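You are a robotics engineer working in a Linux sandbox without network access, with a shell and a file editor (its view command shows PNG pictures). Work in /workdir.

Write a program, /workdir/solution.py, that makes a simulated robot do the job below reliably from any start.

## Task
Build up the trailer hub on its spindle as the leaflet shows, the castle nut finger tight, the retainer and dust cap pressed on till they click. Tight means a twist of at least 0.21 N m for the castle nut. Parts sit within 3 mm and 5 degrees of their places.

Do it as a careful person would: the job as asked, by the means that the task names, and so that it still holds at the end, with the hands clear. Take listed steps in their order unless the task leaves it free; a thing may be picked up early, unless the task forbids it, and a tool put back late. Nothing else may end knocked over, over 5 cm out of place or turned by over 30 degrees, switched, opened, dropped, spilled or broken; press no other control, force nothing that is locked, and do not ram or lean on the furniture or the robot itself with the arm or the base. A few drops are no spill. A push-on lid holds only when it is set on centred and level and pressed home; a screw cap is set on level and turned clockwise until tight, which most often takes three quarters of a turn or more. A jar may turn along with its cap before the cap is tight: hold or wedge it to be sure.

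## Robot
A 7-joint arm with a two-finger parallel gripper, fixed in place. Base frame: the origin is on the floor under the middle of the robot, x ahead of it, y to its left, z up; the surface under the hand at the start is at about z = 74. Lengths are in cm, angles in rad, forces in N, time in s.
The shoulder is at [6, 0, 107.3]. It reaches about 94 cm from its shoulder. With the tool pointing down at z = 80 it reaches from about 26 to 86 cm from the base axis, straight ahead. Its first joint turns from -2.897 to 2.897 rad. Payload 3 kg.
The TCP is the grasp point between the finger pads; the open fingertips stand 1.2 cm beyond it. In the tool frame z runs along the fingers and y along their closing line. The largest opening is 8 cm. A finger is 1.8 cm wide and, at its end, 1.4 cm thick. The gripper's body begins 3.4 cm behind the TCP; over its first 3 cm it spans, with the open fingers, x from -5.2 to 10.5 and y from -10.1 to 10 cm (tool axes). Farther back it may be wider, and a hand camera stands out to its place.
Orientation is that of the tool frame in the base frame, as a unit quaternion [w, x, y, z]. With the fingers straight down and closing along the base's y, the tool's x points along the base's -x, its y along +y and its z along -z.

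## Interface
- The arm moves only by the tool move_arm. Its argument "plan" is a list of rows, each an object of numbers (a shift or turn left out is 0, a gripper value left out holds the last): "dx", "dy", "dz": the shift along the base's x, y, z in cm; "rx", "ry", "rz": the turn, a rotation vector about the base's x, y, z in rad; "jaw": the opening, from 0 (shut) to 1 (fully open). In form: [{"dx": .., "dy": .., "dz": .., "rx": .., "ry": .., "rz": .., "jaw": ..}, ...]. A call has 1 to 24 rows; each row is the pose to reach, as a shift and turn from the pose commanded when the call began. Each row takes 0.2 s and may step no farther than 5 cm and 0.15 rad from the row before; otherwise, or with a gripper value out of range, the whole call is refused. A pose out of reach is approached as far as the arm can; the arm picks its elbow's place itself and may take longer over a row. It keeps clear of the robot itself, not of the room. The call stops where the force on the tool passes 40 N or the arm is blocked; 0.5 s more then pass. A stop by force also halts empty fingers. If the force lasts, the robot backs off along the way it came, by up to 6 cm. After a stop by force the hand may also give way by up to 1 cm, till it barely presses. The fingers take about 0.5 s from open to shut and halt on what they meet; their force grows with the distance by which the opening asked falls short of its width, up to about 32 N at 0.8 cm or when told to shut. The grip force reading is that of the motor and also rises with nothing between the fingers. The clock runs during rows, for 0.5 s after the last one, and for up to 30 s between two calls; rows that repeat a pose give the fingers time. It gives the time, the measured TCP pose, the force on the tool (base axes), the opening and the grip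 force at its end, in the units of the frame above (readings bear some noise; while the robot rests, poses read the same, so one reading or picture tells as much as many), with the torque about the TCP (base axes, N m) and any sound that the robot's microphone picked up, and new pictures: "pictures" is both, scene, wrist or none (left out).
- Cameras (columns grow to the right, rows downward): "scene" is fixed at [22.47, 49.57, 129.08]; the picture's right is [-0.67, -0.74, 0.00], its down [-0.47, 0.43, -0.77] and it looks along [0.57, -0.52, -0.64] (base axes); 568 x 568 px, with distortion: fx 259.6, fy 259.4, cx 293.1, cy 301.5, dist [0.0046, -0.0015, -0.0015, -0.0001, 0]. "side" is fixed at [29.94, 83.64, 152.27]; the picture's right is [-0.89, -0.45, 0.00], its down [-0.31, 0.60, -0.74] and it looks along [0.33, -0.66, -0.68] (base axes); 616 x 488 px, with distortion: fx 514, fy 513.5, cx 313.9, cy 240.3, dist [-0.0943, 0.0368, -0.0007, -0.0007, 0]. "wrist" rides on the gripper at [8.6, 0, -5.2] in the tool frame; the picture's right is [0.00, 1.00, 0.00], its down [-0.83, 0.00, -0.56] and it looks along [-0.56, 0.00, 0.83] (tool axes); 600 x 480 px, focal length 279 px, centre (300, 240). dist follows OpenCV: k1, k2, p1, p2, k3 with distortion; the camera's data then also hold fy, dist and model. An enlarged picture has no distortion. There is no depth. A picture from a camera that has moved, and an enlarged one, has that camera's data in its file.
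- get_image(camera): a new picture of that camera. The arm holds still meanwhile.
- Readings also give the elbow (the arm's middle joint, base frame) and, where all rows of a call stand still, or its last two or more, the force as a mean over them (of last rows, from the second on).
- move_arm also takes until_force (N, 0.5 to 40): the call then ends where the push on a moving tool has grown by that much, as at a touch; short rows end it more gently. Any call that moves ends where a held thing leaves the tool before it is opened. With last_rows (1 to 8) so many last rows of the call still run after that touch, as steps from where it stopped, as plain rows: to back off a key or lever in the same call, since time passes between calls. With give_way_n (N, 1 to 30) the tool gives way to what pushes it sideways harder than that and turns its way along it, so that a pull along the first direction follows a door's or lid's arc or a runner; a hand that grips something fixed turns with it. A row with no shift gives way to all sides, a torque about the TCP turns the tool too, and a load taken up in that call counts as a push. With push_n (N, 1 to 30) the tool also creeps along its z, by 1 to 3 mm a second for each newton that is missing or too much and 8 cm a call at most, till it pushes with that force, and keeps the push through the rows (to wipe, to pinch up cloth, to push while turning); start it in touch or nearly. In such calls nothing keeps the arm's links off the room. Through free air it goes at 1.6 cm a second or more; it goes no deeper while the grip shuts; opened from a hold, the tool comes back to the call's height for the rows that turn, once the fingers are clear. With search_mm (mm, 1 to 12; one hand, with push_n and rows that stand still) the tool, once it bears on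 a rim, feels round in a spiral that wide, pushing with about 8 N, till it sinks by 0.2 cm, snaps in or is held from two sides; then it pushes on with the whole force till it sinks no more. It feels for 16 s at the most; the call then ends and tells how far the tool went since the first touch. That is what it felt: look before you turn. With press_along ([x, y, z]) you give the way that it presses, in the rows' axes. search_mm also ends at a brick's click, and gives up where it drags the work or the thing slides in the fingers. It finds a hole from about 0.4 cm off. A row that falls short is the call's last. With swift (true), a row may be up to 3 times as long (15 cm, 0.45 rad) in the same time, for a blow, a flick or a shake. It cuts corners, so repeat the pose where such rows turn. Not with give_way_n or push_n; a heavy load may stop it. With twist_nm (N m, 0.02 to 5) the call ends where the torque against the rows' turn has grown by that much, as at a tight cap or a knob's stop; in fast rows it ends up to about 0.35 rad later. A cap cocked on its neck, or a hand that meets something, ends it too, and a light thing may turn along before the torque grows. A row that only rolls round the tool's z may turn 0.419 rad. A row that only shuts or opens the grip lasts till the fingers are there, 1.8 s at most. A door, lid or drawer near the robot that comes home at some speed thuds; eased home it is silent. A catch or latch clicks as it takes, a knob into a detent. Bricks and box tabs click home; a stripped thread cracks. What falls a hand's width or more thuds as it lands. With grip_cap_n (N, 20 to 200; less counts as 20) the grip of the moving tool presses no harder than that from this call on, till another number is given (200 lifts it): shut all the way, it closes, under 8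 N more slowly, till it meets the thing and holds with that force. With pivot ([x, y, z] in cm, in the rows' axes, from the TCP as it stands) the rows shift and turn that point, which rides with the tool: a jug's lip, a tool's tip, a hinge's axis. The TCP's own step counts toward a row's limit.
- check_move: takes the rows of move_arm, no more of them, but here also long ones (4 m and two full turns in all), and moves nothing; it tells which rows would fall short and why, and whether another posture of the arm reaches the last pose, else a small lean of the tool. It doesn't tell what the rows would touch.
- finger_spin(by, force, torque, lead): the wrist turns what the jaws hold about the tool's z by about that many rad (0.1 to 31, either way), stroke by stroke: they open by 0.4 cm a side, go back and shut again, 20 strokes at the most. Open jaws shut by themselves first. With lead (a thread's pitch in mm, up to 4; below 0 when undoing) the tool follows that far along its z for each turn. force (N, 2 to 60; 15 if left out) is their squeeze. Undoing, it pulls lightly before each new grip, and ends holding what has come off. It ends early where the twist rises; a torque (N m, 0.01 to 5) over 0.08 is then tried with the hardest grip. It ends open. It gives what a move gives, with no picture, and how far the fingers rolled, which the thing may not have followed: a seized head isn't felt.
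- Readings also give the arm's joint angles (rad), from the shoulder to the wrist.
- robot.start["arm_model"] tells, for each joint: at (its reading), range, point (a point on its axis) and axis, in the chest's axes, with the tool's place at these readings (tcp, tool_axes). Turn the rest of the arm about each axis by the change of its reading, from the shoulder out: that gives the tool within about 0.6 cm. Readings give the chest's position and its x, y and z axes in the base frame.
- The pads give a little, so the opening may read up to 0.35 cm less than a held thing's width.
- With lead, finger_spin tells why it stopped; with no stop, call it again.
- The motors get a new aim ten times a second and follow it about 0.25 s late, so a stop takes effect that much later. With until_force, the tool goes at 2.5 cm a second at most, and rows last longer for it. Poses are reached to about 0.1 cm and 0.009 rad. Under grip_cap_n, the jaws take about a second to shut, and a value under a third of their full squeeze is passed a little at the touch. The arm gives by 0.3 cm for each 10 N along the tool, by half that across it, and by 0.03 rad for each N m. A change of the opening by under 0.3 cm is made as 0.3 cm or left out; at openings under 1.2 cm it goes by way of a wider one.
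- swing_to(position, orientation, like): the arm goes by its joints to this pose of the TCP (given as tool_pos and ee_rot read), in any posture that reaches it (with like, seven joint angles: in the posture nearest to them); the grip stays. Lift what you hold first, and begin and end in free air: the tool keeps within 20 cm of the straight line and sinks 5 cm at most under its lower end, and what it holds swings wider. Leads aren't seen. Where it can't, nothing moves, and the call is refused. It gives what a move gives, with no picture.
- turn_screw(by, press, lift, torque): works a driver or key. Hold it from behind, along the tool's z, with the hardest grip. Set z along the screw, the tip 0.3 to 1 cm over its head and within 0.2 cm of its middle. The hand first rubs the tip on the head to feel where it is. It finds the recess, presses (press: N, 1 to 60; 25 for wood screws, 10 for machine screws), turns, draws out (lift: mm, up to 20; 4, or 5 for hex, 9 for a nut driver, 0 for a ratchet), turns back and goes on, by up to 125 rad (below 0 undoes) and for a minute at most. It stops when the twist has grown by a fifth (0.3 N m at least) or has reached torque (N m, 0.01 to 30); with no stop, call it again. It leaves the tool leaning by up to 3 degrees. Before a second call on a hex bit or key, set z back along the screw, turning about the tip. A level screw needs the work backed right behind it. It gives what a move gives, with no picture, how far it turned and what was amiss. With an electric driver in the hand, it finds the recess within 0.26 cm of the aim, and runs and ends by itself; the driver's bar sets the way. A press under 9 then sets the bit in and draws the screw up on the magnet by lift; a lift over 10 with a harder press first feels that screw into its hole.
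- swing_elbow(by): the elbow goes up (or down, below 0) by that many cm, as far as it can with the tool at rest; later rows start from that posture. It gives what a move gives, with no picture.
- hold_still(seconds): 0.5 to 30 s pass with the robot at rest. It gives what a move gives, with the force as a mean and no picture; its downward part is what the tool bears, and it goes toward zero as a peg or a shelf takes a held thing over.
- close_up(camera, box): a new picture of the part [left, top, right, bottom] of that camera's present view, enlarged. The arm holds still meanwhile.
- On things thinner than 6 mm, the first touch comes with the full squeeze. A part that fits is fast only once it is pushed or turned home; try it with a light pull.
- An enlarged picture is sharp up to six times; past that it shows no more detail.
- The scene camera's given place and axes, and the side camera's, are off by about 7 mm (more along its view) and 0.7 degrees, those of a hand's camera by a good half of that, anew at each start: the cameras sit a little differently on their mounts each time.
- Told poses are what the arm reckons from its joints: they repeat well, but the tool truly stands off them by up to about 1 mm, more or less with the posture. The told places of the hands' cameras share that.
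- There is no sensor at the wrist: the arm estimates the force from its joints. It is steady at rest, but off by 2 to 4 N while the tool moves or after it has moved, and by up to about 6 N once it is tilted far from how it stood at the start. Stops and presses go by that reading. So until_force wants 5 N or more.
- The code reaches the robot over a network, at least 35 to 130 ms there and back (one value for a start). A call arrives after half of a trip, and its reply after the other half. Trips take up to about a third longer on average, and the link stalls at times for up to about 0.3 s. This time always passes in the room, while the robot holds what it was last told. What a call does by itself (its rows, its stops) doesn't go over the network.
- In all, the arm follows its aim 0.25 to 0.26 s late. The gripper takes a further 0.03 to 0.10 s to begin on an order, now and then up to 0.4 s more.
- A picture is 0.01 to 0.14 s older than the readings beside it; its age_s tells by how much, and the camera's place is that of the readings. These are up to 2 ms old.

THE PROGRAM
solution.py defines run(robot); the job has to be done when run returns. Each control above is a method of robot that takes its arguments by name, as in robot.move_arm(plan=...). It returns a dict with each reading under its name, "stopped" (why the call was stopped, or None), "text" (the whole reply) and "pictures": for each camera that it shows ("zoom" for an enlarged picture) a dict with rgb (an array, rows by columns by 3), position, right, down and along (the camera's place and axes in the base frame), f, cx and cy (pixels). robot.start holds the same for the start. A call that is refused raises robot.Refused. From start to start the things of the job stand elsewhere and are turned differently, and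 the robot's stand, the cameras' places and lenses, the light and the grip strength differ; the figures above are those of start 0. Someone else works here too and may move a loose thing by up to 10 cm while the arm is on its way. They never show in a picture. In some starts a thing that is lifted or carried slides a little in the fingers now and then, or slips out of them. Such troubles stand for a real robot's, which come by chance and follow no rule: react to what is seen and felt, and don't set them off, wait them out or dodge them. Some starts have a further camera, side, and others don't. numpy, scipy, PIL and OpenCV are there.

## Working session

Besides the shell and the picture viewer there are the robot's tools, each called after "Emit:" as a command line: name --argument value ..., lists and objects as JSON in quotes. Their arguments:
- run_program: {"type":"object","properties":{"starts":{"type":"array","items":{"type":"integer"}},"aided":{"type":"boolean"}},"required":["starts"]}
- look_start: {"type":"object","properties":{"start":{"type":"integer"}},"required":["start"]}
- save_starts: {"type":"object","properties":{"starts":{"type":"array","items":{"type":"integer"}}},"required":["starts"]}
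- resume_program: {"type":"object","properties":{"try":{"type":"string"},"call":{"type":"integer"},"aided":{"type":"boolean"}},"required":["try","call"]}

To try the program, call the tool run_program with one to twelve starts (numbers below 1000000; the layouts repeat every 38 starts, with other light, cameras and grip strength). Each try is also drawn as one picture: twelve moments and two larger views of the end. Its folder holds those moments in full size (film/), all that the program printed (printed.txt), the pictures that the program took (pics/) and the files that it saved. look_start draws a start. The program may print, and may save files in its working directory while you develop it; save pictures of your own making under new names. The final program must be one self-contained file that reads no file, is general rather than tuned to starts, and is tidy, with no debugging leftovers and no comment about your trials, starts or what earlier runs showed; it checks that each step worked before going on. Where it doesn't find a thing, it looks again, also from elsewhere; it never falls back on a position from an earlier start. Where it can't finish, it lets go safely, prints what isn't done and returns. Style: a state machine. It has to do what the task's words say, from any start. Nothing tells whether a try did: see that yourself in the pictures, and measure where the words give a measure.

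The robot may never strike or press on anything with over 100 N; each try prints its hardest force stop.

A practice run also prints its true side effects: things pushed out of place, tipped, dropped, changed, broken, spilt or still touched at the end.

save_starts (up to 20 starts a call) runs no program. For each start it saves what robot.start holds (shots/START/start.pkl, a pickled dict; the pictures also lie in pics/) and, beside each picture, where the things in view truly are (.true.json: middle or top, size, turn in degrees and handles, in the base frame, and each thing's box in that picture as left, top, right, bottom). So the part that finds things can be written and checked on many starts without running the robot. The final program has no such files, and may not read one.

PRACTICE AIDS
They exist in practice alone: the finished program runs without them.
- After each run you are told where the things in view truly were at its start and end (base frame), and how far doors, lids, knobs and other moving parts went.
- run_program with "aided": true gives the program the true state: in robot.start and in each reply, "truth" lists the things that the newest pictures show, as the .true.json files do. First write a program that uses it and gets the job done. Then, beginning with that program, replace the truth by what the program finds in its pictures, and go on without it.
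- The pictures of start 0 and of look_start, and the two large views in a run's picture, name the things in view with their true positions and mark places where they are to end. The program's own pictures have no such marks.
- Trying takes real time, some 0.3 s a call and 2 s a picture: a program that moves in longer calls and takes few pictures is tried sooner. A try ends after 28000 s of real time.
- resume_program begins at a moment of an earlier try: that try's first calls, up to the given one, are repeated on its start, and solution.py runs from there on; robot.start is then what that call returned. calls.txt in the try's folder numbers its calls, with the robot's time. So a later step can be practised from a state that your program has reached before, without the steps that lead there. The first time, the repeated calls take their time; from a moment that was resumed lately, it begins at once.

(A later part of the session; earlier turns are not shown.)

```bash
cd /workdir && cat src/a_vision.py
```

```text
"""Builds up the trailer hub on its spindle in the leaflet's order.

The hand camera is calibrated on the spindle. Each part is then found on the bench, gripped,
measured in the fingers, fitted, and measured once more in its place. Lengths are in cm.
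"""
from contextlib import suppress
from dataclasses import dataclass, field
from itertools import islice, product

import cv2
import numpy as np
from scipy.ndimage import binary_opening
from scipy.optimize import least_squares
from scipy.spatial.transform import Rotation

BENCH = 74.0
SHOULDER = np.array([6.0, 0.0, 107.3])
ALONG, ACROSS, UP = np.eye(3)
DOWN = np.diag([-1.0, 1.0, -1.0])        # the tool's axes with the fingers straight down
FAINT_MATCH, GOOD_MATCH, SURE_MATCH = 0.35, 0.6, 0.75    # shares of a shape's edges that a picture confirms


def turn(vector):
    return Rotation.from_rotvec(vector).as_matrix()


def unit(vector):
    return vector / np.maximum(np.linalg.norm(vector, axis=-1, keepdims=True), 1e-9)


def heading(angle):
    return np.array([np.cos(angle), np.sin(angle), 0.0])


def at_height(point, z):
    return np.r_[point[:2], z]


def lean_of(axis):
    """The rotation vector that tips the vertical onto this axis."""
    side = np.cross(UP, axis)
    return unit(side) * np.arctan2(np.linalg.norm(side), axis[2])


def level_distance(a, b):
    return np.linalg.norm((a - b)[..., :2], axis=-1)


def wrap(angle, period=2 * np.pi):
    return (angle + period / 2) % period - period / 2


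def ramp(x, low, high):
    return np.clip((x - low) / (high - low), 0, 1)


def span(reach, step):
    count = int(np.ceil(reach / step))
    return np.arange(-count, count + 1) * step


def lattice(*lines):
    """All sums of one vector out of each (direction, reach, step) line."""
    points = np.zeros((1, 3))
    for direction, reach, step in lines:
        points = (points[:, None] + span(reach, step)[:, None] * direction).reshape(-1, 3)
    return points


def level_grid(reach, step):
    return lattice((ALONG, reach, step), (ACROSS, reach, step))


# ---------------------------------------------------------------- shapes

def ring(radius, z, x=0.0, y=0.0, count=64):
    """Points and tangents along a level circle."""
    a = (np.arange(count) + 0.5) * 2 * np.pi / count
    return (np.c_[x + radius * np.cos(a), y + radius * np.sin(a), np.full(count, z)],
            np.c_[-np.sin(a), np.cos(a), np.zeros(count)])


def line(start, end, count):
    start, end = np.array(start, float), np.array(end, float)
    share = (np.arange(count)[:, None] + 0.5) / count
    return start + share * (end - start), np.tile(unit(end - start), (count, 1))


def outline(corners, z, count):
    return [line([*a, z], [*b, z], count) for a, b in zip(corners, np.roll(corners, -1, 0))]


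def lathe(*profile):
    """The inside test of a solid of revolution with this (radius, z) profile."""
    cell = 0.025
    grid = np.zeros((600, 300), np.uint8)
    cv2.fillPoly(grid, [np.round(np.array(profile) / cell).astype(np.int32) + [0, 4]], 1)
    grid = cv2.erode(grid, np.ones((5, 5), np.uint8)) > 0

    def inside(p):
        row = np.clip(p[..., 2] / cell + 4.5, 0, 599).astype(int)
        return grid[row, np.minimum(np.hypot(p[..., 0], p[..., 1]) / cell + 0.5, 299).astype(int)]
    return inside


class Shape:
    """The edges that show from above and from below, and the solid that hides some of them."""

    def __init__(self, edges, profile, inside=None, under_edges=None, period=0.0, tilts=()):
        self.above, self.below = ([np.vstack(column) for column in zip(*side)] for side in (edges, under_edges or edges))
        self.profile, self.inside = np.array(profile, float), inside or lathe(*profile)
        self.radius, self.height = self.profile.max(0)
        self.widest = self.profile[self.profile[:, 0] == self.radius, 1]    # the heights at which it has that radius
        self.period = period            # of its turn about the axis; 0 for a round thing
        # The tilts at which it may rest after a fall: freely, and propped up against something.
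        self.tilts = tilts, np.arange(0.55, max(tilts, default=0), 0.22)

    def depth(self, tilt):
        """How far the lowest point lies under the middle."""
        radius, z = self.profile.T
        return (radius * np.sin(tilt) - (z - self.height / 2) * np.cos(tilt)).max()


LEANING = (0.15, 0.33)
OVERTURNED = (np.pi, np.pi - 0.15, np.pi - 0.33)


def round_shape(rings, overturned_rings, profile, tilts):
    """The rings are the (radius, z) of the edges, as it stands upright and as it stands upside down."""
    height = max(z for _, z in profile)
    return Shape([ring(*r) for r in rings], profile, tilts=tilts,
                 under_edges=[ring(radius, height - z) for radius, z in overturned_rings])


def hub_shape():
    edges = [ring(*r) for r in [(2.85, 7.956), (2.786, 8.0), (2.485, 8.0), (2.392, 7.866), (6.189, 2.036)]]
    edges += [ring(0.492, 4.753, x, y, 16) for x, y in product((-3.588, 3.588), repeat=2)]
    under_edges = [ring(*r) for r in [(6.09, 1.2), (6.19, 1.312), (6.19, 2.08), (2.847, 0), (2.512, 0), (2.849, 1.204),
                                      (2.842, 8.0), (1.906, 1.91), (1.395, 2.058)]]
    profile = [(2.4, 0), (2.85, 0), (2.85, 1.2), (6.1, 1.2), (6.2, 1.3), (6.2, 2.05), (2.85, 2.05), (2.85, 8.0), (2.4, 8.0)]
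    return Shape(edges, profile, under_edges=under_edges, period=np.pi / 2, tilts=(2.09, *LEANING))


def nut_shape():
    """A hexagon with a bore, and a small block standing over each flat."""
    normals = np.array([heading(k * np.pi / 3)[:2] for k in range(6)])
    corners = np.array([1.648 * heading((k + 0.5) * np.pi / 3)[:2] for k in range(6)])
    edges = outline(corners, 0.0, 14) + outline(corners, 1.292, 8) + [ring(0.966, z, count=32) for z in (0, 1.292)]
    edges += [line([*corner, 0], [*corner, 1.292], 10) for corner in corners]
    for normal in normals:
        side = 0.316 * np.array([-normal[1], normal[0]])
        for middle in (0.985 * normal, 1.263 * normal):
            edges += [line([*(middle - side), 1.766], [*(middle + side), 1.766], 4)]
            edges += [line([*end, 1.35], [*end, 1.72], 2) for end in (middle - side, middle + side)]

    def inside(p):
        out, z = (p[..., :2] @ normals.T).max(-1), p[..., 2]
        square = (p[..., :2] ** 2).sum(-1)
        body = (out < 1.4) & (square > 1.0) & (z > 0.03) & (z < 1.26)
        return body | (out > 1.0) & (out < 1.245) & (square - out ** 2 < 0.088) & (z > 1.2) & (z < 1.745)
    profile = [(1.43, 0), (1.43, 1.29), (1.26, 1.78)]
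    return Shape(edges, profile, inside, period=np.pi / 3, tilts=(*OVERTURNED, np.pi / 2, *LEANING))


def spindle_shape(with_plate):
    shaft = lathe((0, 3.8), (1.6, 3.8), (1.6, 4.5), (1.25, 4.7), (1.25, 11.3), (0.95, 11.7),
                  (0.95, 12.93), (0.78, 13.11), (0, 13.11))
    edges = [ring(0.777, 13.11), ring(0.943, 12.935), ring(1.25, 11.31), ring(1.6, 4.5)]
    edges += [ring(0.5, 0.81, x, y, 20) for x, y in product((-3.6, 3.6), (-5.6, 5.6))]
    if with_plate:
        edges += outline(np.array([(5, 7), (-5, 7), (-5, -7), (5, -7)]), 0.5, 40)

    def inside(p):
        return shaft(p) | (np.abs(p[..., :2]).max(-1) < 2.5) & (p[..., 2] < 3.8)
    return Shape(edges, [(8.6, 0), (0.78, 13.11)], inside, period=np.pi)


SPINDLE, SPINDLE_AND_PLATE = spindle_shape(False), spindle_shape(True)
HUB, NUT = hub_shape(), nut_shape()
SEAL_FACE = [(2.287, 0.836), (2.226, 0.897), (1.724, 0.897), (1.622, 0.795), (2.284, 0.046), (1.644, 0.085)]
SEAL = round_shape(SEAL_FACE, SEAL_FACE, [(1.63, 0), (2.3, 0), (2.3, 0.9), (1.63, 0.9)], (np.pi / 2, *LEANING))
BEARING_BORE = [(1.418, 1.497), (1.27, 1.345), (1.317, 0.077)]
NARROW_END = [*BEARING_BORE, (1.87, 1.4), (1.73, 1.496), (1.905, 1.23), (2.17, 0.116)]
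WIDE_END = [*BEARING_BORE, (2.187, 1.376), (2.093, 1.493), (1.868, 0.092)]
NARROW_END_UP = round_shape(
    NARROW_END, WIDE_END, [(1.28, 0), (2.2, 0), (2.2, 0.2), (1.88, 1.4), (1.76, 1.5), (1.42, 1.5), (1.28, 1.35)],
    (*OVERTURNED, 1.83, *LEANING))
WIDE_END_UP = round_shape(
    WIDE_END, NARROW_END, [(1.28, 0), (1.88, 0), (2.2, 1.3), (2.2, 1.4), (2.09, 1.5), (1.42, 1.5), (1.28, 1.35)],
    (*OVERTURNED, 1.31, *LEANING))
WASHER_FACE = [(1.893, 0.263), (1.843, 0.3), (1.038, 0.3), (0.975, 0.24), (1.877, 0.03), (0.994, 0.03)]
WASHER = round_shape(WASHER_FACE, WASHER_FACE, [(0.98, 0), (1.9, 0), (1.9, 0.3), (0.98, 0.3)], (*LEANING, 0.55, 1.4))
RETAINER = round_shape(
    [(1.626, 0.995), (1.58, 1.04), (0.637, 1.04), (0.587, 0.99), (0.597, 0.63), (1.625, 0.05)],
    [(1.626, 0.99), (1.46, 0.99), (1.346, 0.869), (1.351, 0.435), (0.588, 0.381), (1.625, 0.05)],
    [(1.35, 0), (1.63, 0), (1.63, 1.04), (0.6, 1.04), (0.6, 0.63), (1.35, 0.63)], (*OVERTURNED, np.pi / 2, *LEANING))
CAP = round_shape(
    [(2.239, 3.14), (2.588, 0.804), (2.33, 0.802)],
    [(2.041, 3.207), (2.248, 3.206), (2.357, 3.077), (2.359, 2.615), (2.591, 2.606), (2.341, 0.315)],
    [(2.0, 0), (2.2, 0), (2.33, 0.15), (2.33, 0.6), (2.59, 0.6), (2.59, 0.8), (2.33, 0.8), (2.33, 2.88),
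     (2.24, 3.14), (0, 3.2), (0, 2.9), (2.0, 2.9)], (*OVERTURNED, 1.69, *LEANING))


@dataclass
class Pose:
    """Where a shape stands: the middle of its foot, its axes, and how well the picture agreed."""
    foot: np.ndarray
    axes: np.ndarray = field(default_factory=lambda: np.eye(3))
    match: float = 0.0

    @property
    def axis(self):
        return self.axes[:, 2]

    @property
    def tilt(self):
        return np.arccos(np.clip(self.axis[2], -1, 1))

    @property
    def lying(self):
        return np.sin(self.tilt) > 0.8

    @property
    def yaw(self):
        return np.arctan2(self.axes[1, 0], self.axes[0, 0])

    def place(self, points):
        return self.foot + points @ self.axes.T

    def local(self, points):
        return (points - self.foot) @ np.linalg.inv(self.axes).T

    def middle(self, shape):
        return self.foot + self.axis * shape.height / 2

    def moved(self, shape, move):
        """Shifted by move[:3], and turned by move[3:] about the shape's middle."""
        return pose_about(shape, self.middle(shape) + move[:3], turn(move[3:]) @ self.axes)

    def overturned(self, shape):
        return Pose(self.place(shape.height * UP), self.axes @ DOWN, self.match)


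def pose_about(shape, middle, axes):
    return Pose(middle - axes[:, 2] * shape.height / 2, axes)


def poses_at_tilt(shape, middle, tilt):
    """The shape tilted that far in all directions, and turned about its own axis where that shows."""
    level, lying = np.sin(tilt) < 0.01, np.sin(tilt) > 0.8
    count = 1 if level else 12 if np.sin(tilt) < 0.4 else int(25 * shape.radius * np.sin(tilt))
    directions = np.linspace(0, 2 * np.pi, count, endpoint=False)
    spin_step = min(0.12, 0.35 / shape.radius) if level else 0.4
    spins = [0.0] if lying or not shape.period else np.arange(0, shape.period, spin_step)
    return [pose_about(shape, middle, turn(direction * UP) @ turn(tilt * ACROSS) @ turn(spin * UP))
            for direction, spin in product(directions, spins)]


def best_of(poses):
    return max(poses, key=lambda pose: pose.match, default=Pose(np.zeros(3)))


# ---------------------------------------------------------------- pictures

class View:
    """One picture of the hand camera. mount is the camera's shift and turn off its told place."""

    def __init__(self, picture, mount):
        self.rgb, self.f, self.mount = picture["rgb"], picture["f"], mount
        self.centre = np.array([picture["cx"], picture["cy"]]) - 0.5
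        u, _, vt = np.linalg.svd(np.array([picture["right"], picture["down"], picture["along"]], float).T)
        self.told = np.array(picture["position"], float), u @ vt
        self.size = np.array(self.rgb.shape[1::-1])
        self.tone = cv2.GaussianBlur(np.sqrt(self.rgb.astype(np.float32) / 255), (0, 0), 1.1)
        self.known_edge_maps = {}

    def camera(self, mount=None):
        mount = self.mount if mount is None else mount
        origin, axes = self.told
        return origin + axes @ mount[:3], axes @ turn(mount[3:])

    def project(self, points, mount=None):
        origin, axes = self.camera(mount)
        p = (points - origin) @ axes
        return self.centre + self.f * p[..., :2] / np.maximum(p[..., 2:], 1e-3)

    def scale(self, point):
        """Pixels per cm at that point."""
        origin, axes = self.camera()
        return self.f / max((point - origin) @ axes[:, 2], 1.0)

    def holds(self, pixels, border=3):
        return ((pixels > border) & (pixels < self.size - 1 - border)).all(-1)

    def visible(self, shape, pose, hiders=()):
        """Points and tangents of the shape's edges that this camera can see, and each point's share in them.
        Points that fall together in the picture count as one; a shape that is mostly hidden counts less."""
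        origin = self.camera()[0]
        points, tangents = shape.above if pose.local(origin)[2] > shape.height / 2 else shape.below
        placed = pose.place(points)
        steps = np.r_[np.arange(0.1, 3, 0.08), np.arange(3, 15, 0.2)]
        rays = placed[:, None] + steps[:, None] * unit(origin - placed)[:, None]
        pixels, facing = self.project(placed), ~shape.inside(pose.local(rays)).any(1)
        seen = facing & self.holds(pixels)
        for inside, where in hiders:
            seen[seen] = ~inside(where.local(rays[seen])).any(1)
        shares = 1 / (np.abs(pixels[seen, None] - pixels[seen]).max(-1) < 3).sum(1)
        return points[seen], tangents[seen], shares / max(shares.sum(), 30) * min(2 * seen.sum() / max(facing.sum(), 1), 1)

    def normals(self, pose, points, tangents):
        pixels = self.project(pose.place(points))
        along = unit(self.project(pose.place(points + 0.01 * tangents)) - pixels)
        return pixels, along[:, ::-1] * [1, -1]

    def edges(self, pixels, normals, reach):
        """For each pixel the offset along its normal to a nearby edge, and whether there is one."""
        offsets = span(reach + 1, 0.5)
        profile = 0
        for side in (-1.5, 0, 1.5):
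            at = pixels[:, None] + side * normals[:, None, ::-1] * [1, -1] + offsets[:, None] * normals[:, None]
            profile = profile + cv2.remap(self.tone, at.astype(np.float32), None, cv2.INTER_LINEAR,
                                          borderMode=cv2.BORDER_REPLICATE) / 3
        slope = np.linalg.norm(profile[:, 2:] - profile[:, :-2], axis=2)
        before, here, after, offsets = slope[:, :-2], slope[:, 1:-1], slope[:, 2:], offsets[2:-2]
        peaks = (here >= before) & (here >= after) & (here > 0.006)
        score = peaks * np.sqrt(here) * np.exp(-(offsets / reach) ** 2)
        best = np.arange(len(pixels)), score.argmax(1)
        bend = np.minimum(before[best] - 2 * here[best] + after[best], -1e-6)
        return offsets[best[1]] + 0.25 * (before[best] - after[best]) / bend, peaks[best]

    def edge_maps(self, blur):
        """How clearly an edge runs through each pixel, for each of 12 directions of its normal."""
        if blur in self.known_edge_maps:
            return self.known_edge_maps[blur]
        tone = cv2.GaussianBlur(self.tone, (0, 0), blur)
        gx, gy = (cv2.Sobel(tone, cv2.CV_32F, *order, scale=blur / 8) for order in ((1, 0), (0, 1)))
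        xx, yy, xy = (gx * gx).sum(2), (gy * gy).sum(2), (gx * gy).sum(2)
        maps = []
        for a in np.arange(12) * np.pi / 12:
            across = np.maximum(xx * np.cos(a) ** 2 + yy * np.sin(a) ** 2 + xy * np.sin(2 * a), 0)
            edge = np.maximum(np.sqrt(across) - 2 * np.sqrt(np.maximum(xx + yy - across, 0)), 0)
            maps.append(edge / (edge + 0.02))
        return self.known_edge_maps.setdefault(blur, np.array(maps, np.float32))

    def colours(self):
        """How much each pixel looks like each material, judged against the bench's own green."""
        log = np.log(cv2.GaussianBlur(self.rgb.astype(np.float32), (0, 0), 0.7) + 8)
        bench = log[..., 1] - log[..., ::2].max(-1) > 0.06
        log = log - np.median(log[bench] if bench.any() else log[0], axis=0)
        red, blue, light = log[..., 0] - log[..., 1], log[..., 2] - log[..., 1], log[..., 1]
        dark = ramp(-light, 0.45, 0.7) * ramp(-red, -0.35, -0.25)
        green = ramp(-np.hypot(red, blue), -0.13, -0.06)
        return {"green": green * (1 - dark), "dark": dark, "other": 1 - green,
                "red": ramp(red, 0.33, 0.5) * ramp(blue, -0.2, -0.1),
                "blue": ramp(blue - red, 0.3, 0.7),
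                "brass": ramp(-blue, 0.3, 0.45) * ramp(red, 0.15, 0.3),
                "wood": ramp(red - blue, 0.2, 0.35) * ramp(red, 0.15, 0.3),
                "steel": ramp(red, 0.07, 0.14) * ramp(-red, -0.45, -0.35) * ramp(blue, -0.05, 0.05) * (1 - dark)}

    def sample(self, image, points):
        """The image's values at a grid of points in the room."""
        return cv2.remap(image.astype(np.float32), self.project(points).astype(np.float32), None, cv2.INTER_LINEAR)


def search(view, shape, poses, shifts, hiders, blur):
    """Yields these poses, each with all these shifts, beginning with the one whose edges show best."""
    maps, scores = view.edge_maps(blur), np.zeros((len(poses), len(shifts)))
    for pose, row in zip(poses, scores):
        points, tangents, shares = view.visible(shape, pose, hiders)
        if len(points) < 20:
            continue
        every = len(points) * len(shifts) // 600000 + 1
        points, tangents = points[::every], tangents[::every]
        normals = view.normals(pose, points, tangents)[1]
        bins = np.round(np.arctan2(normals[:, 1], normals[:, 0]) * 12 / np.pi).astype(int) % 12
        shifted = np.clip(view.project(pose.place(points) + shifts[:, None]) + 0.5, 0, view.size - 1).astype(int)
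        row[:] = maps[bins, shifted[..., 1], shifted[..., 0]] @ shares[::every] * every
    while scores.max() > 0:
        which, shift = np.unravel_index(scores.argmax(), scores.shape)
        yield Pose(poses[which].foot + shifts[shift], poses[which].axes, scores.max())
        scores[:, np.linalg.norm(shifts - shifts[shift], axis=1) < 0.15] = 0


def refine(view, shape, pose, ways, hiders, reaches):
    """Fits the pose to the edges in the view. ways has a row for each way in which it may move."""
    x = np.zeros(len(ways))

    def pose_at(x):
        return pose.moved(shape, x @ ways)

    def misfit(x):
        return ((view.project(pose_at(x).place(points[found])) - targets[found]) * normals[found]).sum(1)

    for reach in reaches:
        points, tangents, shares = view.visible(shape, pose_at(x), hiders)
        if len(points) < 20:
            return Pose(pose.foot, pose.axes)
        pixels, normals = view.normals(pose_at(x), points, tangents)
        offsets, found = view.edges(pixels, normals, reach)
        targets = pixels + offsets[:, None] * normals
        for _ in range(3):
            error = misfit(x)
            slopes = np.array([misfit(x + 1e-3 * step) - error for step in np.eye(len(x))]).T / 1e-3
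            weighted = slopes.T * (0.5 / (1 + (error / (0.35 * reach)) ** 2))
            x = x - np.linalg.solve(weighted @ slopes + np.eye(len(x)), weighted @ error + x)
    result = pose_at(x)
    found[found] = np.abs(misfit(x)) < max(1.2, 0.028 * view.scale(result.foot))
    result.match = shares @ binary_opening(found, np.ones(3))
    return result


def locate(view, shape, poses, shifts, ways, hiders=(), blur=2.0, reaches=(6, 4, 3, 2.5, 2, 2), starts=4):
    """The pose that fits the view best, refined from the most promising starts.
    A middling fit may have caught on the wrong edges, so the poses close to it are searched as well."""
    best = best_of([])
    for _ in range(2):
        for start in islice(search(view, shape, poses, shifts, hiders, blur), starts):
            best = best_of([best, refine(view, shape, start, ways, hiders, reaches)])
            if best.match > SURE_MATCH:
                return best
        if best.match < FAINT_MATCH:
            break
        turns = lattice(*[(unit(way), 0.08, 0.04) for way in ways[:, 3:] if np.linalg.norm(way) > 0.025])
        poses = [best.moved(shape, np.r_[0, 0, 0, rotation]) for rotation in turns]
        shifts = lattice(*[(unit(way), 0.24, 0.06) for way in ways[:, :3] if np.linalg.norm(way) > 0.07])
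        blur, reaches = 1.5, reaches[2:]
    return best


def freedom(x=0.0, y=0.0, z=0.0, rx=0.0, ry=0.0, rz=0.0, axes=np.eye(3)):
    """Ways for refine: shifts along and turns about the given axes, each of the size to be expected."""
    rows = np.diag([x, y, z, rx, ry, rz]) @ np.kron(np.eye(2), axes.T)
    return rows[np.abs(rows).sum(1) > 0]


# Each look is a list of bands round a thing's axis: material, height, inner and outer radius,
# and the shares of that material between which the band goes from unlike to like the thing.
LOOKS = {
    "spindle": [("dark", 0.8, 2.0, 5.2, 0.2, 1.0), ("green", 0.8, 8.5, 9.5, 0.1, 1.0)],
    "seal": [("red", 0.7, 1.7, 2.2, 0.1, 0.9), ("red", 0.5, 0, 0.8, 1.0, 0.0), ("green", 0.4, 3.2, 3.8, 0.0, 0.9)],
    "retainer": [("blue", 0.7, 0.7, 1.55, 0.1, 0.95), ("green", 0.5, 2.5, 3.1, 0.0, 0.9)],
    "washer": [("brass", 1.5, 1.1, 1.7, 0.1, 1.0), ("green", 0.5, 5.5, 6.5, 0.1, 0.8)],
    "hub": [("steel", 2.0, 3.0, 5.8, 0.2, 0.9), ("green", 1.5, 7.2, 8.2, 0.2, 0.8)],
    "nut": [("dark", 0.9, 0, 1.5, 0.2, 0.95), ("green", 0.9, 2.8, 3.4, 0.3, 0.95)],
    "cap": [("steel", 3.3, 0, 1.9, 0.4, 1.0), ("green", 2.5, 3.9, 4.6, 0.3, 0.95)],
    "bearing": [("other", 1.5, 1.45, 1.95, 0.4, 1.0), ("other", 1.5, 0, 0.9, 1.3, 0.2),
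                ("red", 1.2, 1.4, 2.2, 0.6, 0.1), ("green", 0.7, 3.2, 3.8, 0.3, 0.95)],
}
CELL = 0.25
FINGER_ROW = 335                         # the open fingers cover the wide picture below this row


class BenchMap:
    """A wide picture laid out on a level grid at the bench's height."""

    def __init__(self, view):
        origin, axes = view.camera()
        middle, side = origin + axes[:, 2] * (BENCH - origin[2]) / axes[2, 2], span(55.0, CELL)
        self.grid = np.stack(np.broadcast_arrays(middle[0] + side[:, None], middle[1] + side, BENCH), -1)
        pixels = view.project(self.grid)
        self.seen = view.holds(pixels) & (pixels[..., 1] < FINGER_ROW)
        self.view, self.colours = view, view.colours()

    def share(self, material, z, inner, outer):
        """For each cell, the share of that material in a band round it."""
        radius = np.hypot(*np.meshgrid(span(outer, CELL), span(outer, CELL)))
        band = ((radius >= inner) & (radius <= outer)).astype(np.float32)
        return cv2.filter2D(self.view.sample(self.colours[material], self.grid + z * UP), -1, band / band.sum())

    def places(self, look, allowed=True, count=3):
        """The places that resemble the look most, as (score, foot)."""
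        score = np.prod([ramp(self.share(*band[:4]), *band[4:]) for band in LOOKS[look]], axis=0)
        score = cv2.GaussianBlur(score * (self.seen & allowed), (0, 0), 1.5)
        found = []
        while len(found) < count and score.max() > 0.15:
            foot = self.grid.reshape(-1, 3)[score.argmax()]
            found.append((score.max(), foot))
            score[level_distance(self.grid, foot) < LOOKS[look][-1][3]] = 0
        return found
```

```bash
cd /workdir && cat src/b_arm.py src/c_plan.py
```

```text
# ---------------------------------------------------------------- arm and camera

ROLL_MIDDLE, ROLL_REACH = 0.78, 2.6      # the yaws that the wrist allows, counted from the arm's bearing
TIP = 1.2                                # the fingertips stand this far beyond the TCP


class Interrupted(Exception):
    """A move through free air didn't get to its end."""


def bearing(point):
    return np.arctan2(point[..., 1], point[..., 0] - SHOULDER[0])


def tool_axes(yaw, tilt=0.0):
    """The fingers point down; a tilt above 0 lowers the camera's side of the hand."""
    return turn(yaw * UP) @ turn(-tilt * ACROSS) @ DOWN


def attitude(position, axes):
    """The tool's lean about x and y and its yaw, the yaw counted the way the wrist gets there."""
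    lean = lean_of(-axes[:, 2])
    across = turn(-lean) @ axes[:, 1]
    middle = bearing(position) + ROLL_MIDDLE
    return lean + UP * (middle + wrap(np.arctan2(-across[0], across[1]) - middle))


def axes_of(attitude):
    return turn(attitude * [1, 1, 0]) @ tool_axes(attitude[2])


class Arm:
    """Moves the tool to poses in the base frame and keeps the newest readings."""

    def __init__(self, robot):
        self.robot = robot
        self.sounds, self.lost_hold, self.stuck = "", False, False
        self.read(robot.start)
        self.first_pose, self.first_joints = self.pose, self.joints

    def read(self, reply, aim=None):
        """Takes in a reply. aim is the commanded position and attitude, if the call ran as planned.
        Rows count from the commanded pose, so that is followed here, evened out against the readings."""
        self.position, self.opening = np.array(reply["tool_pos"], float), reply["opening"]
        self.axes = Rotation.from_quat(np.roll(reply["ee_rot"], -1)).as_matrix()
        self.joints = np.array(reply["joint angles"], float)
        self.sounds += str(reply.get("heard") or "")
        self.lost_hold |= "left the tool" in (reply["stopped"] or "")
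        reached = np.r_[self.position, attitude(self.position, self.axes)]
        if aim is None or reply["stopped"] or np.abs(reached - aim).max() > 0.35:
            self.aim, self.readings = reached, 1
        else:
            self.readings = min(self.readings + 1, 5)
            self.aim = aim + (reached - aim) / self.readings
        return reply

    @property
    def pose(self):
        return Pose(self.position, self.axes)

    @property
    def heard_click(self):
        return "snap" in self.sounds or "click" in self.sounds

    def jaws(self, opening):
        self.read(self.robot.move_arm(plan=[{"jaw": float(np.clip(opening / 8, 0, 1))}]), self.aim)

    def push(self, force):
        """Presses straight down, giving way to the sides."""
        self.read(self.robot.move_arm(plan=[{}] * 8, push_n=force, press_along=[0, 0, -1], give_way_n=3))

    def spin(self, way, torque, lead):
        """Screws what is held on (way 1) or off (way -1) by some turns. Tells what stopped it, or None."""
        return self.read(self.robot.finger_spin(by=31 * way, force=15, torque=torque, lead=lead * way))["stopped"]

    def swing(self, pose, joints):
        """Swings the arm to the pose, in the posture nearest to these joint angles, if there is a way."""
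        orientation = np.roll(Rotation.from_matrix(pose.axes).as_quat(), 1)
        with suppress(self.robot.Refused):
            self.read(self.robot.swing_to(position=pose.foot.tolist(), orientation=orientation.tolist(),
                                          like=joints.tolist()))

    def follow(self, aims, **options):
        """Runs through these positions and attitudes in one call. Tells what stopped it, or None."""
        plan = []
        for aim in aims:
            rotation = Rotation.from_matrix(axes_of(aim[3:]) @ axes_of(self.aim[3:]).T).as_rotvec()
            row = np.r_[aim[:3] - self.aim[:3], rotation]
            plan.append(dict(zip(("dx", "dy", "dz", "rx", "ry", "rz"), map(float, row))))
        return self.read(self.robot.move_arm(plan=plan, **options), aims[-1])["stopped"]

    def move(self, position, axes=None, step=4.5, settle=0, **options):
        """Goes straight to the pose. Tells what stopped it on the way, or None."""
        goal = np.r_[position, attitude(position, axes_of(self.aim[3:]) if axes is None else axes)]
        for _ in range(12):
            way = goal - self.aim
            count = int(max(np.linalg.norm(way[:3]) / step, (np.linalg.norm(way[3:5]) + abs(way[5])) / 0.14)) + 1
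            aims = [self.aim + way * k / count for k in range(1, count + 1)]
            if count <= 20:
                return self.follow(aims + [goal] * settle, **options)
            stopped = self.follow(aims[:20], **options)
            if stopped:
                return stopped
        return "the arm doesn't get on"

    def go(self, position, axes=None, **options):
        stopped = self.move(position, axes, **options)
        self.stuck = not stopped and np.linalg.norm(self.position - position) > 1.0
        if stopped or self.stuck:
            raise Interrupted(stopped or "the pose is out of reach")

    def unwind(self, height):
        """Frees the arm from a posture in which it can't go on: up, level, and back to how it began."""
        self.move(at_height(self.position, max(self.position[2], height)), step=3.0)
        self.move(self.position, tool_axes(self.aim[5]))
        self.move(at_height(self.position, height + 15))
        if self.position[2] > height + 4:
            self.swing(self.first_pose, self.first_joints)

    def rise(self, height):
        if self.position[2] < height - 0.5:
            self.go(at_height(self.aim, height), step=3.0)

    def travel(self, position, axes, height):
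        """Goes to the pose, crossing the bench no lower than that height."""
        self.rise(height)
        if position[2] < height - 0.5:
            self.go(at_height(position, height), axes)
        self.go(position, axes, settle=2)

    def feel_down(self, position, axes=None, force=6.0, step=0.25):
        """Goes down slowly till it touches something. Tells how far above the goal it ended."""
        self.move(position, axes, step, until_force=force)
        return self.position[2] - position[2]

    def lower(self, position, axes, slack=0.5, step=0.25):
        """Tells whether it got down to the pose. The force reading may jump in free air, so it tries twice."""
        return any(self.feel_down(position, axes, force, step) < slack for force in (6, 12))


class Eye:
    """The hand camera."""

    def __init__(self, arm):
        self.arm, self.mount = arm, np.zeros(6)
        self.first = self.wide()

    def wide(self):
        return View(self.arm.robot.get_image(camera="wrist")["pictures"]["wrist"], self.mount)

    def close(self, shape, pose, margin):
        """An enlarged picture of the shape and that many cm round it."""
        points = self.arm.first_pose.place(self.arm.pose.local(pose.place(shape.above[0])))
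        pixels, size = self.first.project(points), self.first.size
        extent = np.ptp(pixels, axis=0) + 2 * margin * self.first.scale(points.mean(0))
        box = np.round(size * np.clip((extent / size).max(), 1 / 6, 0.9) / 20) * 20
        box = np.round(size * box[0] / size[0])
        corner = np.clip(np.round((pixels.min(0) + pixels.max(0) - box) / 2), 0, size - box)
        reply = self.arm.robot.close_up(camera="wrist", box=[int(v) for v in (*corner, *(corner + box))])
        return View(reply["pictures"]["zoom"], self.mount)

    def sees_edge_on(self, pose):
        """Seen so, a ring's edges are straight, and any straight edges would pass for them."""
        camera = self.arm.pose.place(self.arm.first_pose.local(self.first.camera()[0]))
        return abs(pose.axis @ unit(camera - pose.foot)) < 0.12

    def calibrate(self, sightings):
        """Sets the camera's mount so that all sightings, each (view, points, pixels), show one spindle,
        and gives that spindle."""
        def spindle_at(x):
            return Pose(at_height(x[6:8], BENCH), turn(x[8] * UP))

        def misfit(x):
            errors = [(view.project(spindle_at(x).place(points), x[:6]) - pixels).ravel() / np.sqrt(len(points))
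                      for view, _, points, pixels in sightings]
            return np.concatenate([*errors, x[:3] / 0.4, x[3:6] / 0.007])

        last = sightings[-1][1]
        x = least_squares(misfit, np.r_[self.mount, last.foot[:2], last.yaw], x_scale="jac").x
        self.mount[:] = x[:6]
        return spindle_at(x)


# ---------------------------------------------------------------- the parts and the room for the hand

@dataclass(eq=False)
class Part:
    name: str
    look: str
    shape: Shape
    width: float                         # between the fingers
    grip: float                          # height of the TCP over its foot
    seat: float                          # height of its foot over the bench once it is fitted
    touch: float                         # and where it first bears when it is lowered
    fitting: str = "slip"                # "slip", "screw" or "press"
    squash: float = 0.0                  # a soft part is squeezed by just this much
    slant: float = 0.0                   # pads that lie flat along a thin wall may cling to it, so they cross it aslant

    @property
    def opening(self):
        """Of the fingers round it."""
        return min(self.width + 2.0, 8.0)

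    def lies_alike(self, one, other):
        """Whether a grasp for one of these poses suits the other."""
        spin = wrap(one.yaw - other.yaw, self.shape.period) if self.shape.period and one.tilt < 0.1 else 0
        shift = np.linalg.norm(one.middle(self.shape) - other.middle(self.shape))
        return shift < 0.7 and np.linalg.norm(one.axis - other.axis) < 0.15 and abs(spin) < 0.15

    def columns(self, pose):
        """Upright cylinders (x, y, radius, top) that enclose the part."""
        x, y, z = pose.middle(self.shape)
        if self.shape is HUB:
            return [(x, y, radius, pose.foot[2] + top) for radius, top in ((6.2, 2.0), (5.7, 4.8), (2.85, 8.0))]
        return [(x, y, 4.6 if on_rest(self, pose) else self.shape.radius, z + self.shape.depth(np.pi - pose.tilt))]


PARTS = [Part("grease seal", "seal", SEAL, 4.6, 1.35, 3.8, 3.8, squash=1.1),
         Part("inner bearing", "bearing", NARROW_END_UP, 4.4, 1.0, 4.7, 4.7),
         Part("wheel hub", "hub", HUB, 5.7, 6.3, 4.35, 4.35),
         Part("outer bearing", "bearing", WIDE_END_UP, 4.4, 1.8, 10.2, 10.2),
         Part("spindle washer", "washer", WASHER, 3.8, 0.95, 11.7, 11.7),
         Part("castle nut", "nut", NUT, 2.9, 1.8, 12.0, 13.0, "screw"),
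         Part("nut retainer", "retainer", RETAINER, 3.3, 1.35, 13.5, 13.8, "press"),
         Part("dust cap", "cap", CAP, 4.7, 2.4, 11.77, 12.22, "press", slant=0.22)]
WHEEL_HUB, NUT_RETAINER, DUST_CAP = PARTS[2], PARTS[6], PARTS[7]
PLATE_HEIGHT, FLANGE_HEIGHT = 0.5, 2.0
REST_HEIGHT = 1.6                        # of the wooden rail that the washer lies on
ARM_LENGTH = 71.94                       # from the shoulder to the wrist, stretched
LEAFLET_SLOPE = np.radians(28)
GRASP_TILTS = (0, 0.12, 0.22, 0.33, 0.42, 0.5, 0.58, -0.12, -0.22, -0.33, -0.44, -0.55, -0.66, -0.78, -0.9, -1.0)
RELEASE_TILTS = np.linspace(-1.0, 0.5, 76)
TIPPING_COST = 12.0                      # of pushing a lying part upright instead of gripping it
NO_WAY = 999.0                           # the cost of a pose that the hand can't take


def on_rest(part, pose):
    return part.shape is WASHER and abs(pose.foot[2] - BENCH - REST_HEIGHT) < 0.4 and pose.tilt < 0.1


def rail_yaw(view, washer):
    """The direction in which the wooden rest under the washer is longest."""
    offsets = level_grid(5.0, 0.2)
    wood = view.sample(view.colours()["wood"], (washer.foot - REST_HEIGHT / 2 * UP + offsets)[None])[0]
    wood *= np.linalg.norm(offsets, axis=1) < 5.0
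    if wood.sum() < 50:
        return 0.0
    spread = np.cov(offsets[:, :2].T, aweights=wood)
    return 0.5 * np.arctan2(2 * spread[0, 1], spread[0, 0] - spread[1, 1])


def box_points(x, y, z, spacing=1.6):
    sides = [np.linspace(low, high, int(np.ceil((high - low) / spacing)) + 1) for low, high in (x, y, z)]
    return np.array(list(product(*sides)))


HAND_BODY = np.vstack([box_points((-3.2, 3.2), (-10.1, 10.1), (-3.4, -3.4)),
                       box_points((-5.2, -5.2), (-10.1, 10.1), (-4.2, -4.2)),
                       box_points((-5.2, 3.2), (-10.1, 10.1), (-11, -5.9), 2.9),
                       box_points((4.8, 8.0), (-3.5, 3.5), (-3.4, -3.4)),
                       box_points((9.8, 9.8), (-3.5, 3.5), (-4.9, -4.9)),
                       box_points((6, 11.5), (-3.5, 3.5), (-11, -6.8), 3.0)])


def finger_points(opening):
    inner = opening / 2
    finger = np.vstack([box_points((-0.9, 0.9), (inner, inner + 1.5), (-1.0, TIP), 2.2),
                        box_points((-1.0, 1.0), (inner, inner + 3.2), (-2.2, -2.2), 2.0)])
    return np.vstack([finger, finger * [1, -1, 1]])


def hand_depth(tilt):
    """How far the fingertips, or at a steep tilt the hand's body, reach under the TCP."""
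    sine, cosine = np.abs(np.sin(tilt)), np.cos(tilt)
    return np.maximum(TIP * cosine + 0.9 * sine, np.where(tilt < 0, 5.15 * sine - 4.4 * cosine, 9.75 * sine - 5.05 * cosine))


def wrist_of(positions, axes):
    """Where the wrist's middle is for each pose of the tool."""
    along = axes[:, :, 2]
    knuckle = positions - 20.7 * along
    out = knuckle - SHOULDER
    return knuckle - 8.8 * unit(out - (out * along).sum(1, keepdims=True) * along)


def within_reach(positions, axes):
    """For each pose of the tool, whether the arm's length and the wrist's roll and bend allow it."""
    roll = np.arctan2(-axes[:, 0, 1], axes[:, 1, 1]) - bearing(positions)
    stretch = np.linalg.norm(wrist_of(positions, axes) - SHOULDER, axis=1)
    outward = np.arcsin((unit((positions - SHOULDER) * [1, 1, 0]) * axes[:, :, 2]).sum(1))
    return ((np.abs(wrap(roll - ROLL_MIDDLE)) < ROLL_REACH) & (stretch < ARM_LENGTH - 0.2)
            & (outward < 0.013 * level_distance(positions, SHOULDER) - 0.14))


@dataclass
class Surroundings:
    columns: list                        # the things on the bench, as upright cylinders
    leaflet: Pose
    failed: list                         # poses of the tool that came to nothing

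    def room(self, positions, axes, opening):
        """For each pose of the tool, the least distance of hand and forearm from the things on the bench."""
        fingers = finger_points(opening)
        tool_points = np.vstack([fingers, HAND_BODY, np.outer([-13, -18, -23], UP)])
        wrist = wrist_of(positions, axes)
        back = unit(SHOULDER - wrist)
        left = unit(np.cross(axes[:, :, 2], back))
        forearm = [wrist + along * back + side * left for along in (0, 5, 10, 15, 20) for side in (-0.5, 3.5, 7.5)]
        points = np.concatenate([positions[:, None] + np.einsum("nij,kj->nki", axes, tool_points),
                                 np.stack(forearm, 1)], 1).astype(np.float32)
        radii = np.r_[np.zeros(len(tool_points) - 3), np.full(3, 5.0), np.full(len(forearm), 5.3)]
        ahead, aside, above = np.moveaxis(self.leaflet.local(points), -1, 0)
        gaps = np.maximum(above * np.sin(LEAFLET_SLOPE) - ahead * np.cos(LEAFLET_SLOPE), np.abs(aside) - 30)
        gaps[:, len(fingers):] = np.minimum(gaps, above + 1.0)[:, len(fingers):]
        for x, y, radius, top in self.columns:
            out, over = np.hypot(points[..., 0] - x, points[..., 1] - y) - radius, points[..., 2] - top
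            gaps = np.minimum(gaps, np.where((out > 0) & (over > 0), np.hypot(out, over), np.maximum(out, over)))
        return (gaps - radii).min(1)

    def cost(self, positions, axes, opening):
        """For each pose of the tool, what speaks against it: little room, or an earlier failure like it."""
        room = self.room(positions, axes, opening)
        cost = 2 * np.maximum(2 - room, 0) + 12 * np.maximum(0.7 - room, 0) + NO_WAY * (room < -2.5)
        for pose in self.failed:
            unlike = ((positions - pose.foot) ** 2).sum(1) / 16 + 4 * ((axes - pose.axes) ** 2).sum((1, 2))
            cost = cost + 6 * np.exp(-unlike)
        return cost


@dataclass
class Grasp:
    axes: np.ndarray
    shift: np.ndarray                    # of the TCP from the part's middle
    cost: float
    direct: bool = False                 # the part can go straight on to the spindle in this grasp
    stroke: tuple = ()                   # or it isn't gripped at all, but tipped up along these further shifts

    def tool_pose(self, part, place):
        return Pose(place.middle(part.shape) + self.shift, self.axes)


def closing_directions(part, pose):
    """A yaw of the tool that suits the part, and the period after which another does (0: all do)."""
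    if np.sin(pose.tilt) > 0.1:
        return np.arctan2(pose.axis[1], pose.axis[0]), np.pi
    if on_rest(part, pose):
        return pose.yaw, np.pi
    if part.shape.period:
        return pose.yaw + np.pi / 2, part.shape.period
    return bearing(pose.foot), 0.0


def plan_grasp(part, pose, surroundings, floor=BENCH):
    """The grasp that reaches the part with room to spare and lets the hand stand it most nearly upright.
    The TCP stays above the floor."""
    shape, middle = part.shape, pose.middle(part.shape)
    support = middle[2] - shape.depth(pose.tilt)
    facing, period = closing_directions(part, pose)
    yaws, tilts, shorts = np.array(list(product(facing + np.arange(24) * np.pi / 12, GRASP_TILTS, (0, 0.4, 0.8, 1.2)))).T
    sine, cosine = np.abs(np.sin(tilts)), np.cos(tilts)
    askew = np.abs(wrap(yaws - facing, period)) if period else 0 * yaws
    able = ((shorts == 0) | (tilts != 0) & (shorts < TIP * sine + 0.9 * cosine - 0.45)) & (askew < 0.3)
    if pose.place(np.outer(shape.widest, UP))[:, 2].max() < support + 0.45 and not on_rest(part, pose):
        able &= shorts == 0              # only the lowest corner of a tilted finger meets such a low rim
        shorts = TIP * sine - 0.65 * cosine
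    ahead = np.c_[np.cos(yaws), np.sin(yaws), 0 * yaws]
    anchor = pose.place(part.grip * UP) if pose.tilt < 0.1 or shape is HUB else middle
    positions = anchor - (shorts * np.sign(tilts))[:, None] * ahead
    lowest = BENCH + hand_depth(tilts) if on_rest(part, pose) else support + hand_depth(tilts) - 0.2
    positions[:, 2] = np.maximum(max(anchor[2], floor), lowest)
    axes = np.array([tool_axes(yaw, tilt) for yaw, tilt in zip(yaws, tilts)])
    able &= within_reach(positions, axes)
    lean = np.arctan2(ahead @ pose.axis, pose.axis[2])
    able &= np.abs(wrap(lean + tilts, np.pi)) > part.slant - 0.04
    left_over = np.abs(wrap((lean + tilts)[:, None] - RELEASE_TILTS)).min(1)
    plain = (np.abs(tilts) == part.slant) & (shorts <= 0)
    cost = (2 * ~plain + 4 * np.abs(tilts) + 3 * np.maximum(shorts, 0) + 5 * askew + 12 * left_over
            + 0.3 * np.abs(wrap(yaws - bearing(middle))) + NO_WAY * ~able)
    cost[able] += surroundings.cost(positions[able], axes[able], part.opening)
    best = cost.argmin()
    direct = plain[best] and pose.tilt < 0.1 and (askew[best] < 0.1 or shape is not NUT)
    return Grasp(axes[best], positions[best] - middle, cost[best], direct)


def plan_tipping(shape, pose, surroundings):
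    """The stroke of the shut fingers that pushes a lying part over its rim on to its foot."""
    ahead = unit(pose.axis * [1, 1, 0])
    down = shape.radius * (np.cos(pose.tilt) * ahead - np.sin(pose.tilt) * UP)
    rim = pose.place(shape.widest.min() * UP) + down
    edge = pose.place((FLANGE_HEIGHT if shape is HUB else shape.height) * UP) - down
    angles = np.linspace(0, pose.tilt + 0.2 - np.arctan(2 * shape.radius / shape.height), 16)
    path = [rim + turn(angle * np.cross(ahead, UP)) @ (edge - rim) + 0.9 * ahead + 0.2 * UP for angle in angles]
    path = np.array([path[0] + 2 * ahead, *path])
    outward, options = np.cross(heading(bearing(rim)), UP), []
    for askew, lean in product(np.arange(12) * np.pi / 6, (0, 0.15, 0.3, 0.45, 0.6)):
        axes = np.tile(turn(lean * outward) @ tool_axes(np.arctan2(ahead[1], ahead[0]) + askew), (len(path), 1, 1))
        cost = (TIPPING_COST + 4 * lean + 3 * abs(wrap(askew, np.pi / 2))
                + (surroundings.cost(path, axes, 0) + NO_WAY * ~within_reach(path, axes)).max())
        options.append(Grasp(axes[0], path[0] - pose.middle(shape), cost, stroke=tuple(path[1:] - path[0])))
    return min(options, key=lambda grasp: grasp.cost)


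def plan_set_down(part, held, start, chart, surroundings):
    """The tool's pose that stands the held part as upright as it can on a free spot within easy reach, or None."""
    shape = part.shape
    tilt = max(RELEASE_TILTS, key=lambda tilt: (tool_axes(0, tilt) @ held.axis)[2])
    standing = Pose(tool_axes(0, tilt) @ held.foot, tool_axes(0, tilt) @ held.axes)
    height = max(shape.depth(standing.tilt) - standing.middle(shape)[2], hand_depth(tilt))
    grid, radius = chart.grid[::10, ::10], level_distance(chart.grid[::10, ::10], SHOULDER)
    near, far = (48, 56) if tilt < -0.6 else (42, 72)
    green, green_around = (chart.share("green", 0, 0, shape.radius + margin)[::10, ::10] for margin in (3, 10))
    free = (green > 0.97) & chart.seen[::10, ::10] & (radius > near) & (radius < far)
    spots = grid[free] + height * UP
    if not len(spots):
        return None
    gaps = [level_distance(spots, np.array([x, y, 0])) - size - shape.radius - (11 if top > BENCH + 4 else 5)
            for x, y, size, top in surroundings.columns]
    gaps.append(-surroundings.leaflet.local(spots)[:, 0] - shape.radius - 12)
    spot_costs = (0.05 * level_distance(spots, start.foot) + np.maximum(-np.min(gaps, axis=0), 0)
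                  + 15 * (1 - green_around[free]))
    chosen, rolls = np.array(list(product(np.argsort(spot_costs)[:40], range(-3, 7)))).T
    positions = spots[chosen]
    axes = np.array([tool_axes(bearing(spot) + roll * np.pi / 6, tilt) for spot, roll in zip(positions, rolls)])
    cost = (spot_costs[chosen] + (0.1 + abs(tilt)) * np.abs(rolls) + NO_WAY * ~within_reach(positions, axes)
            + surroundings.cost(positions, axes, part.opening))
    return Pose(positions[cost.argmin()], axes[cost.argmin()]) if cost.min() < NO_WAY else None
```

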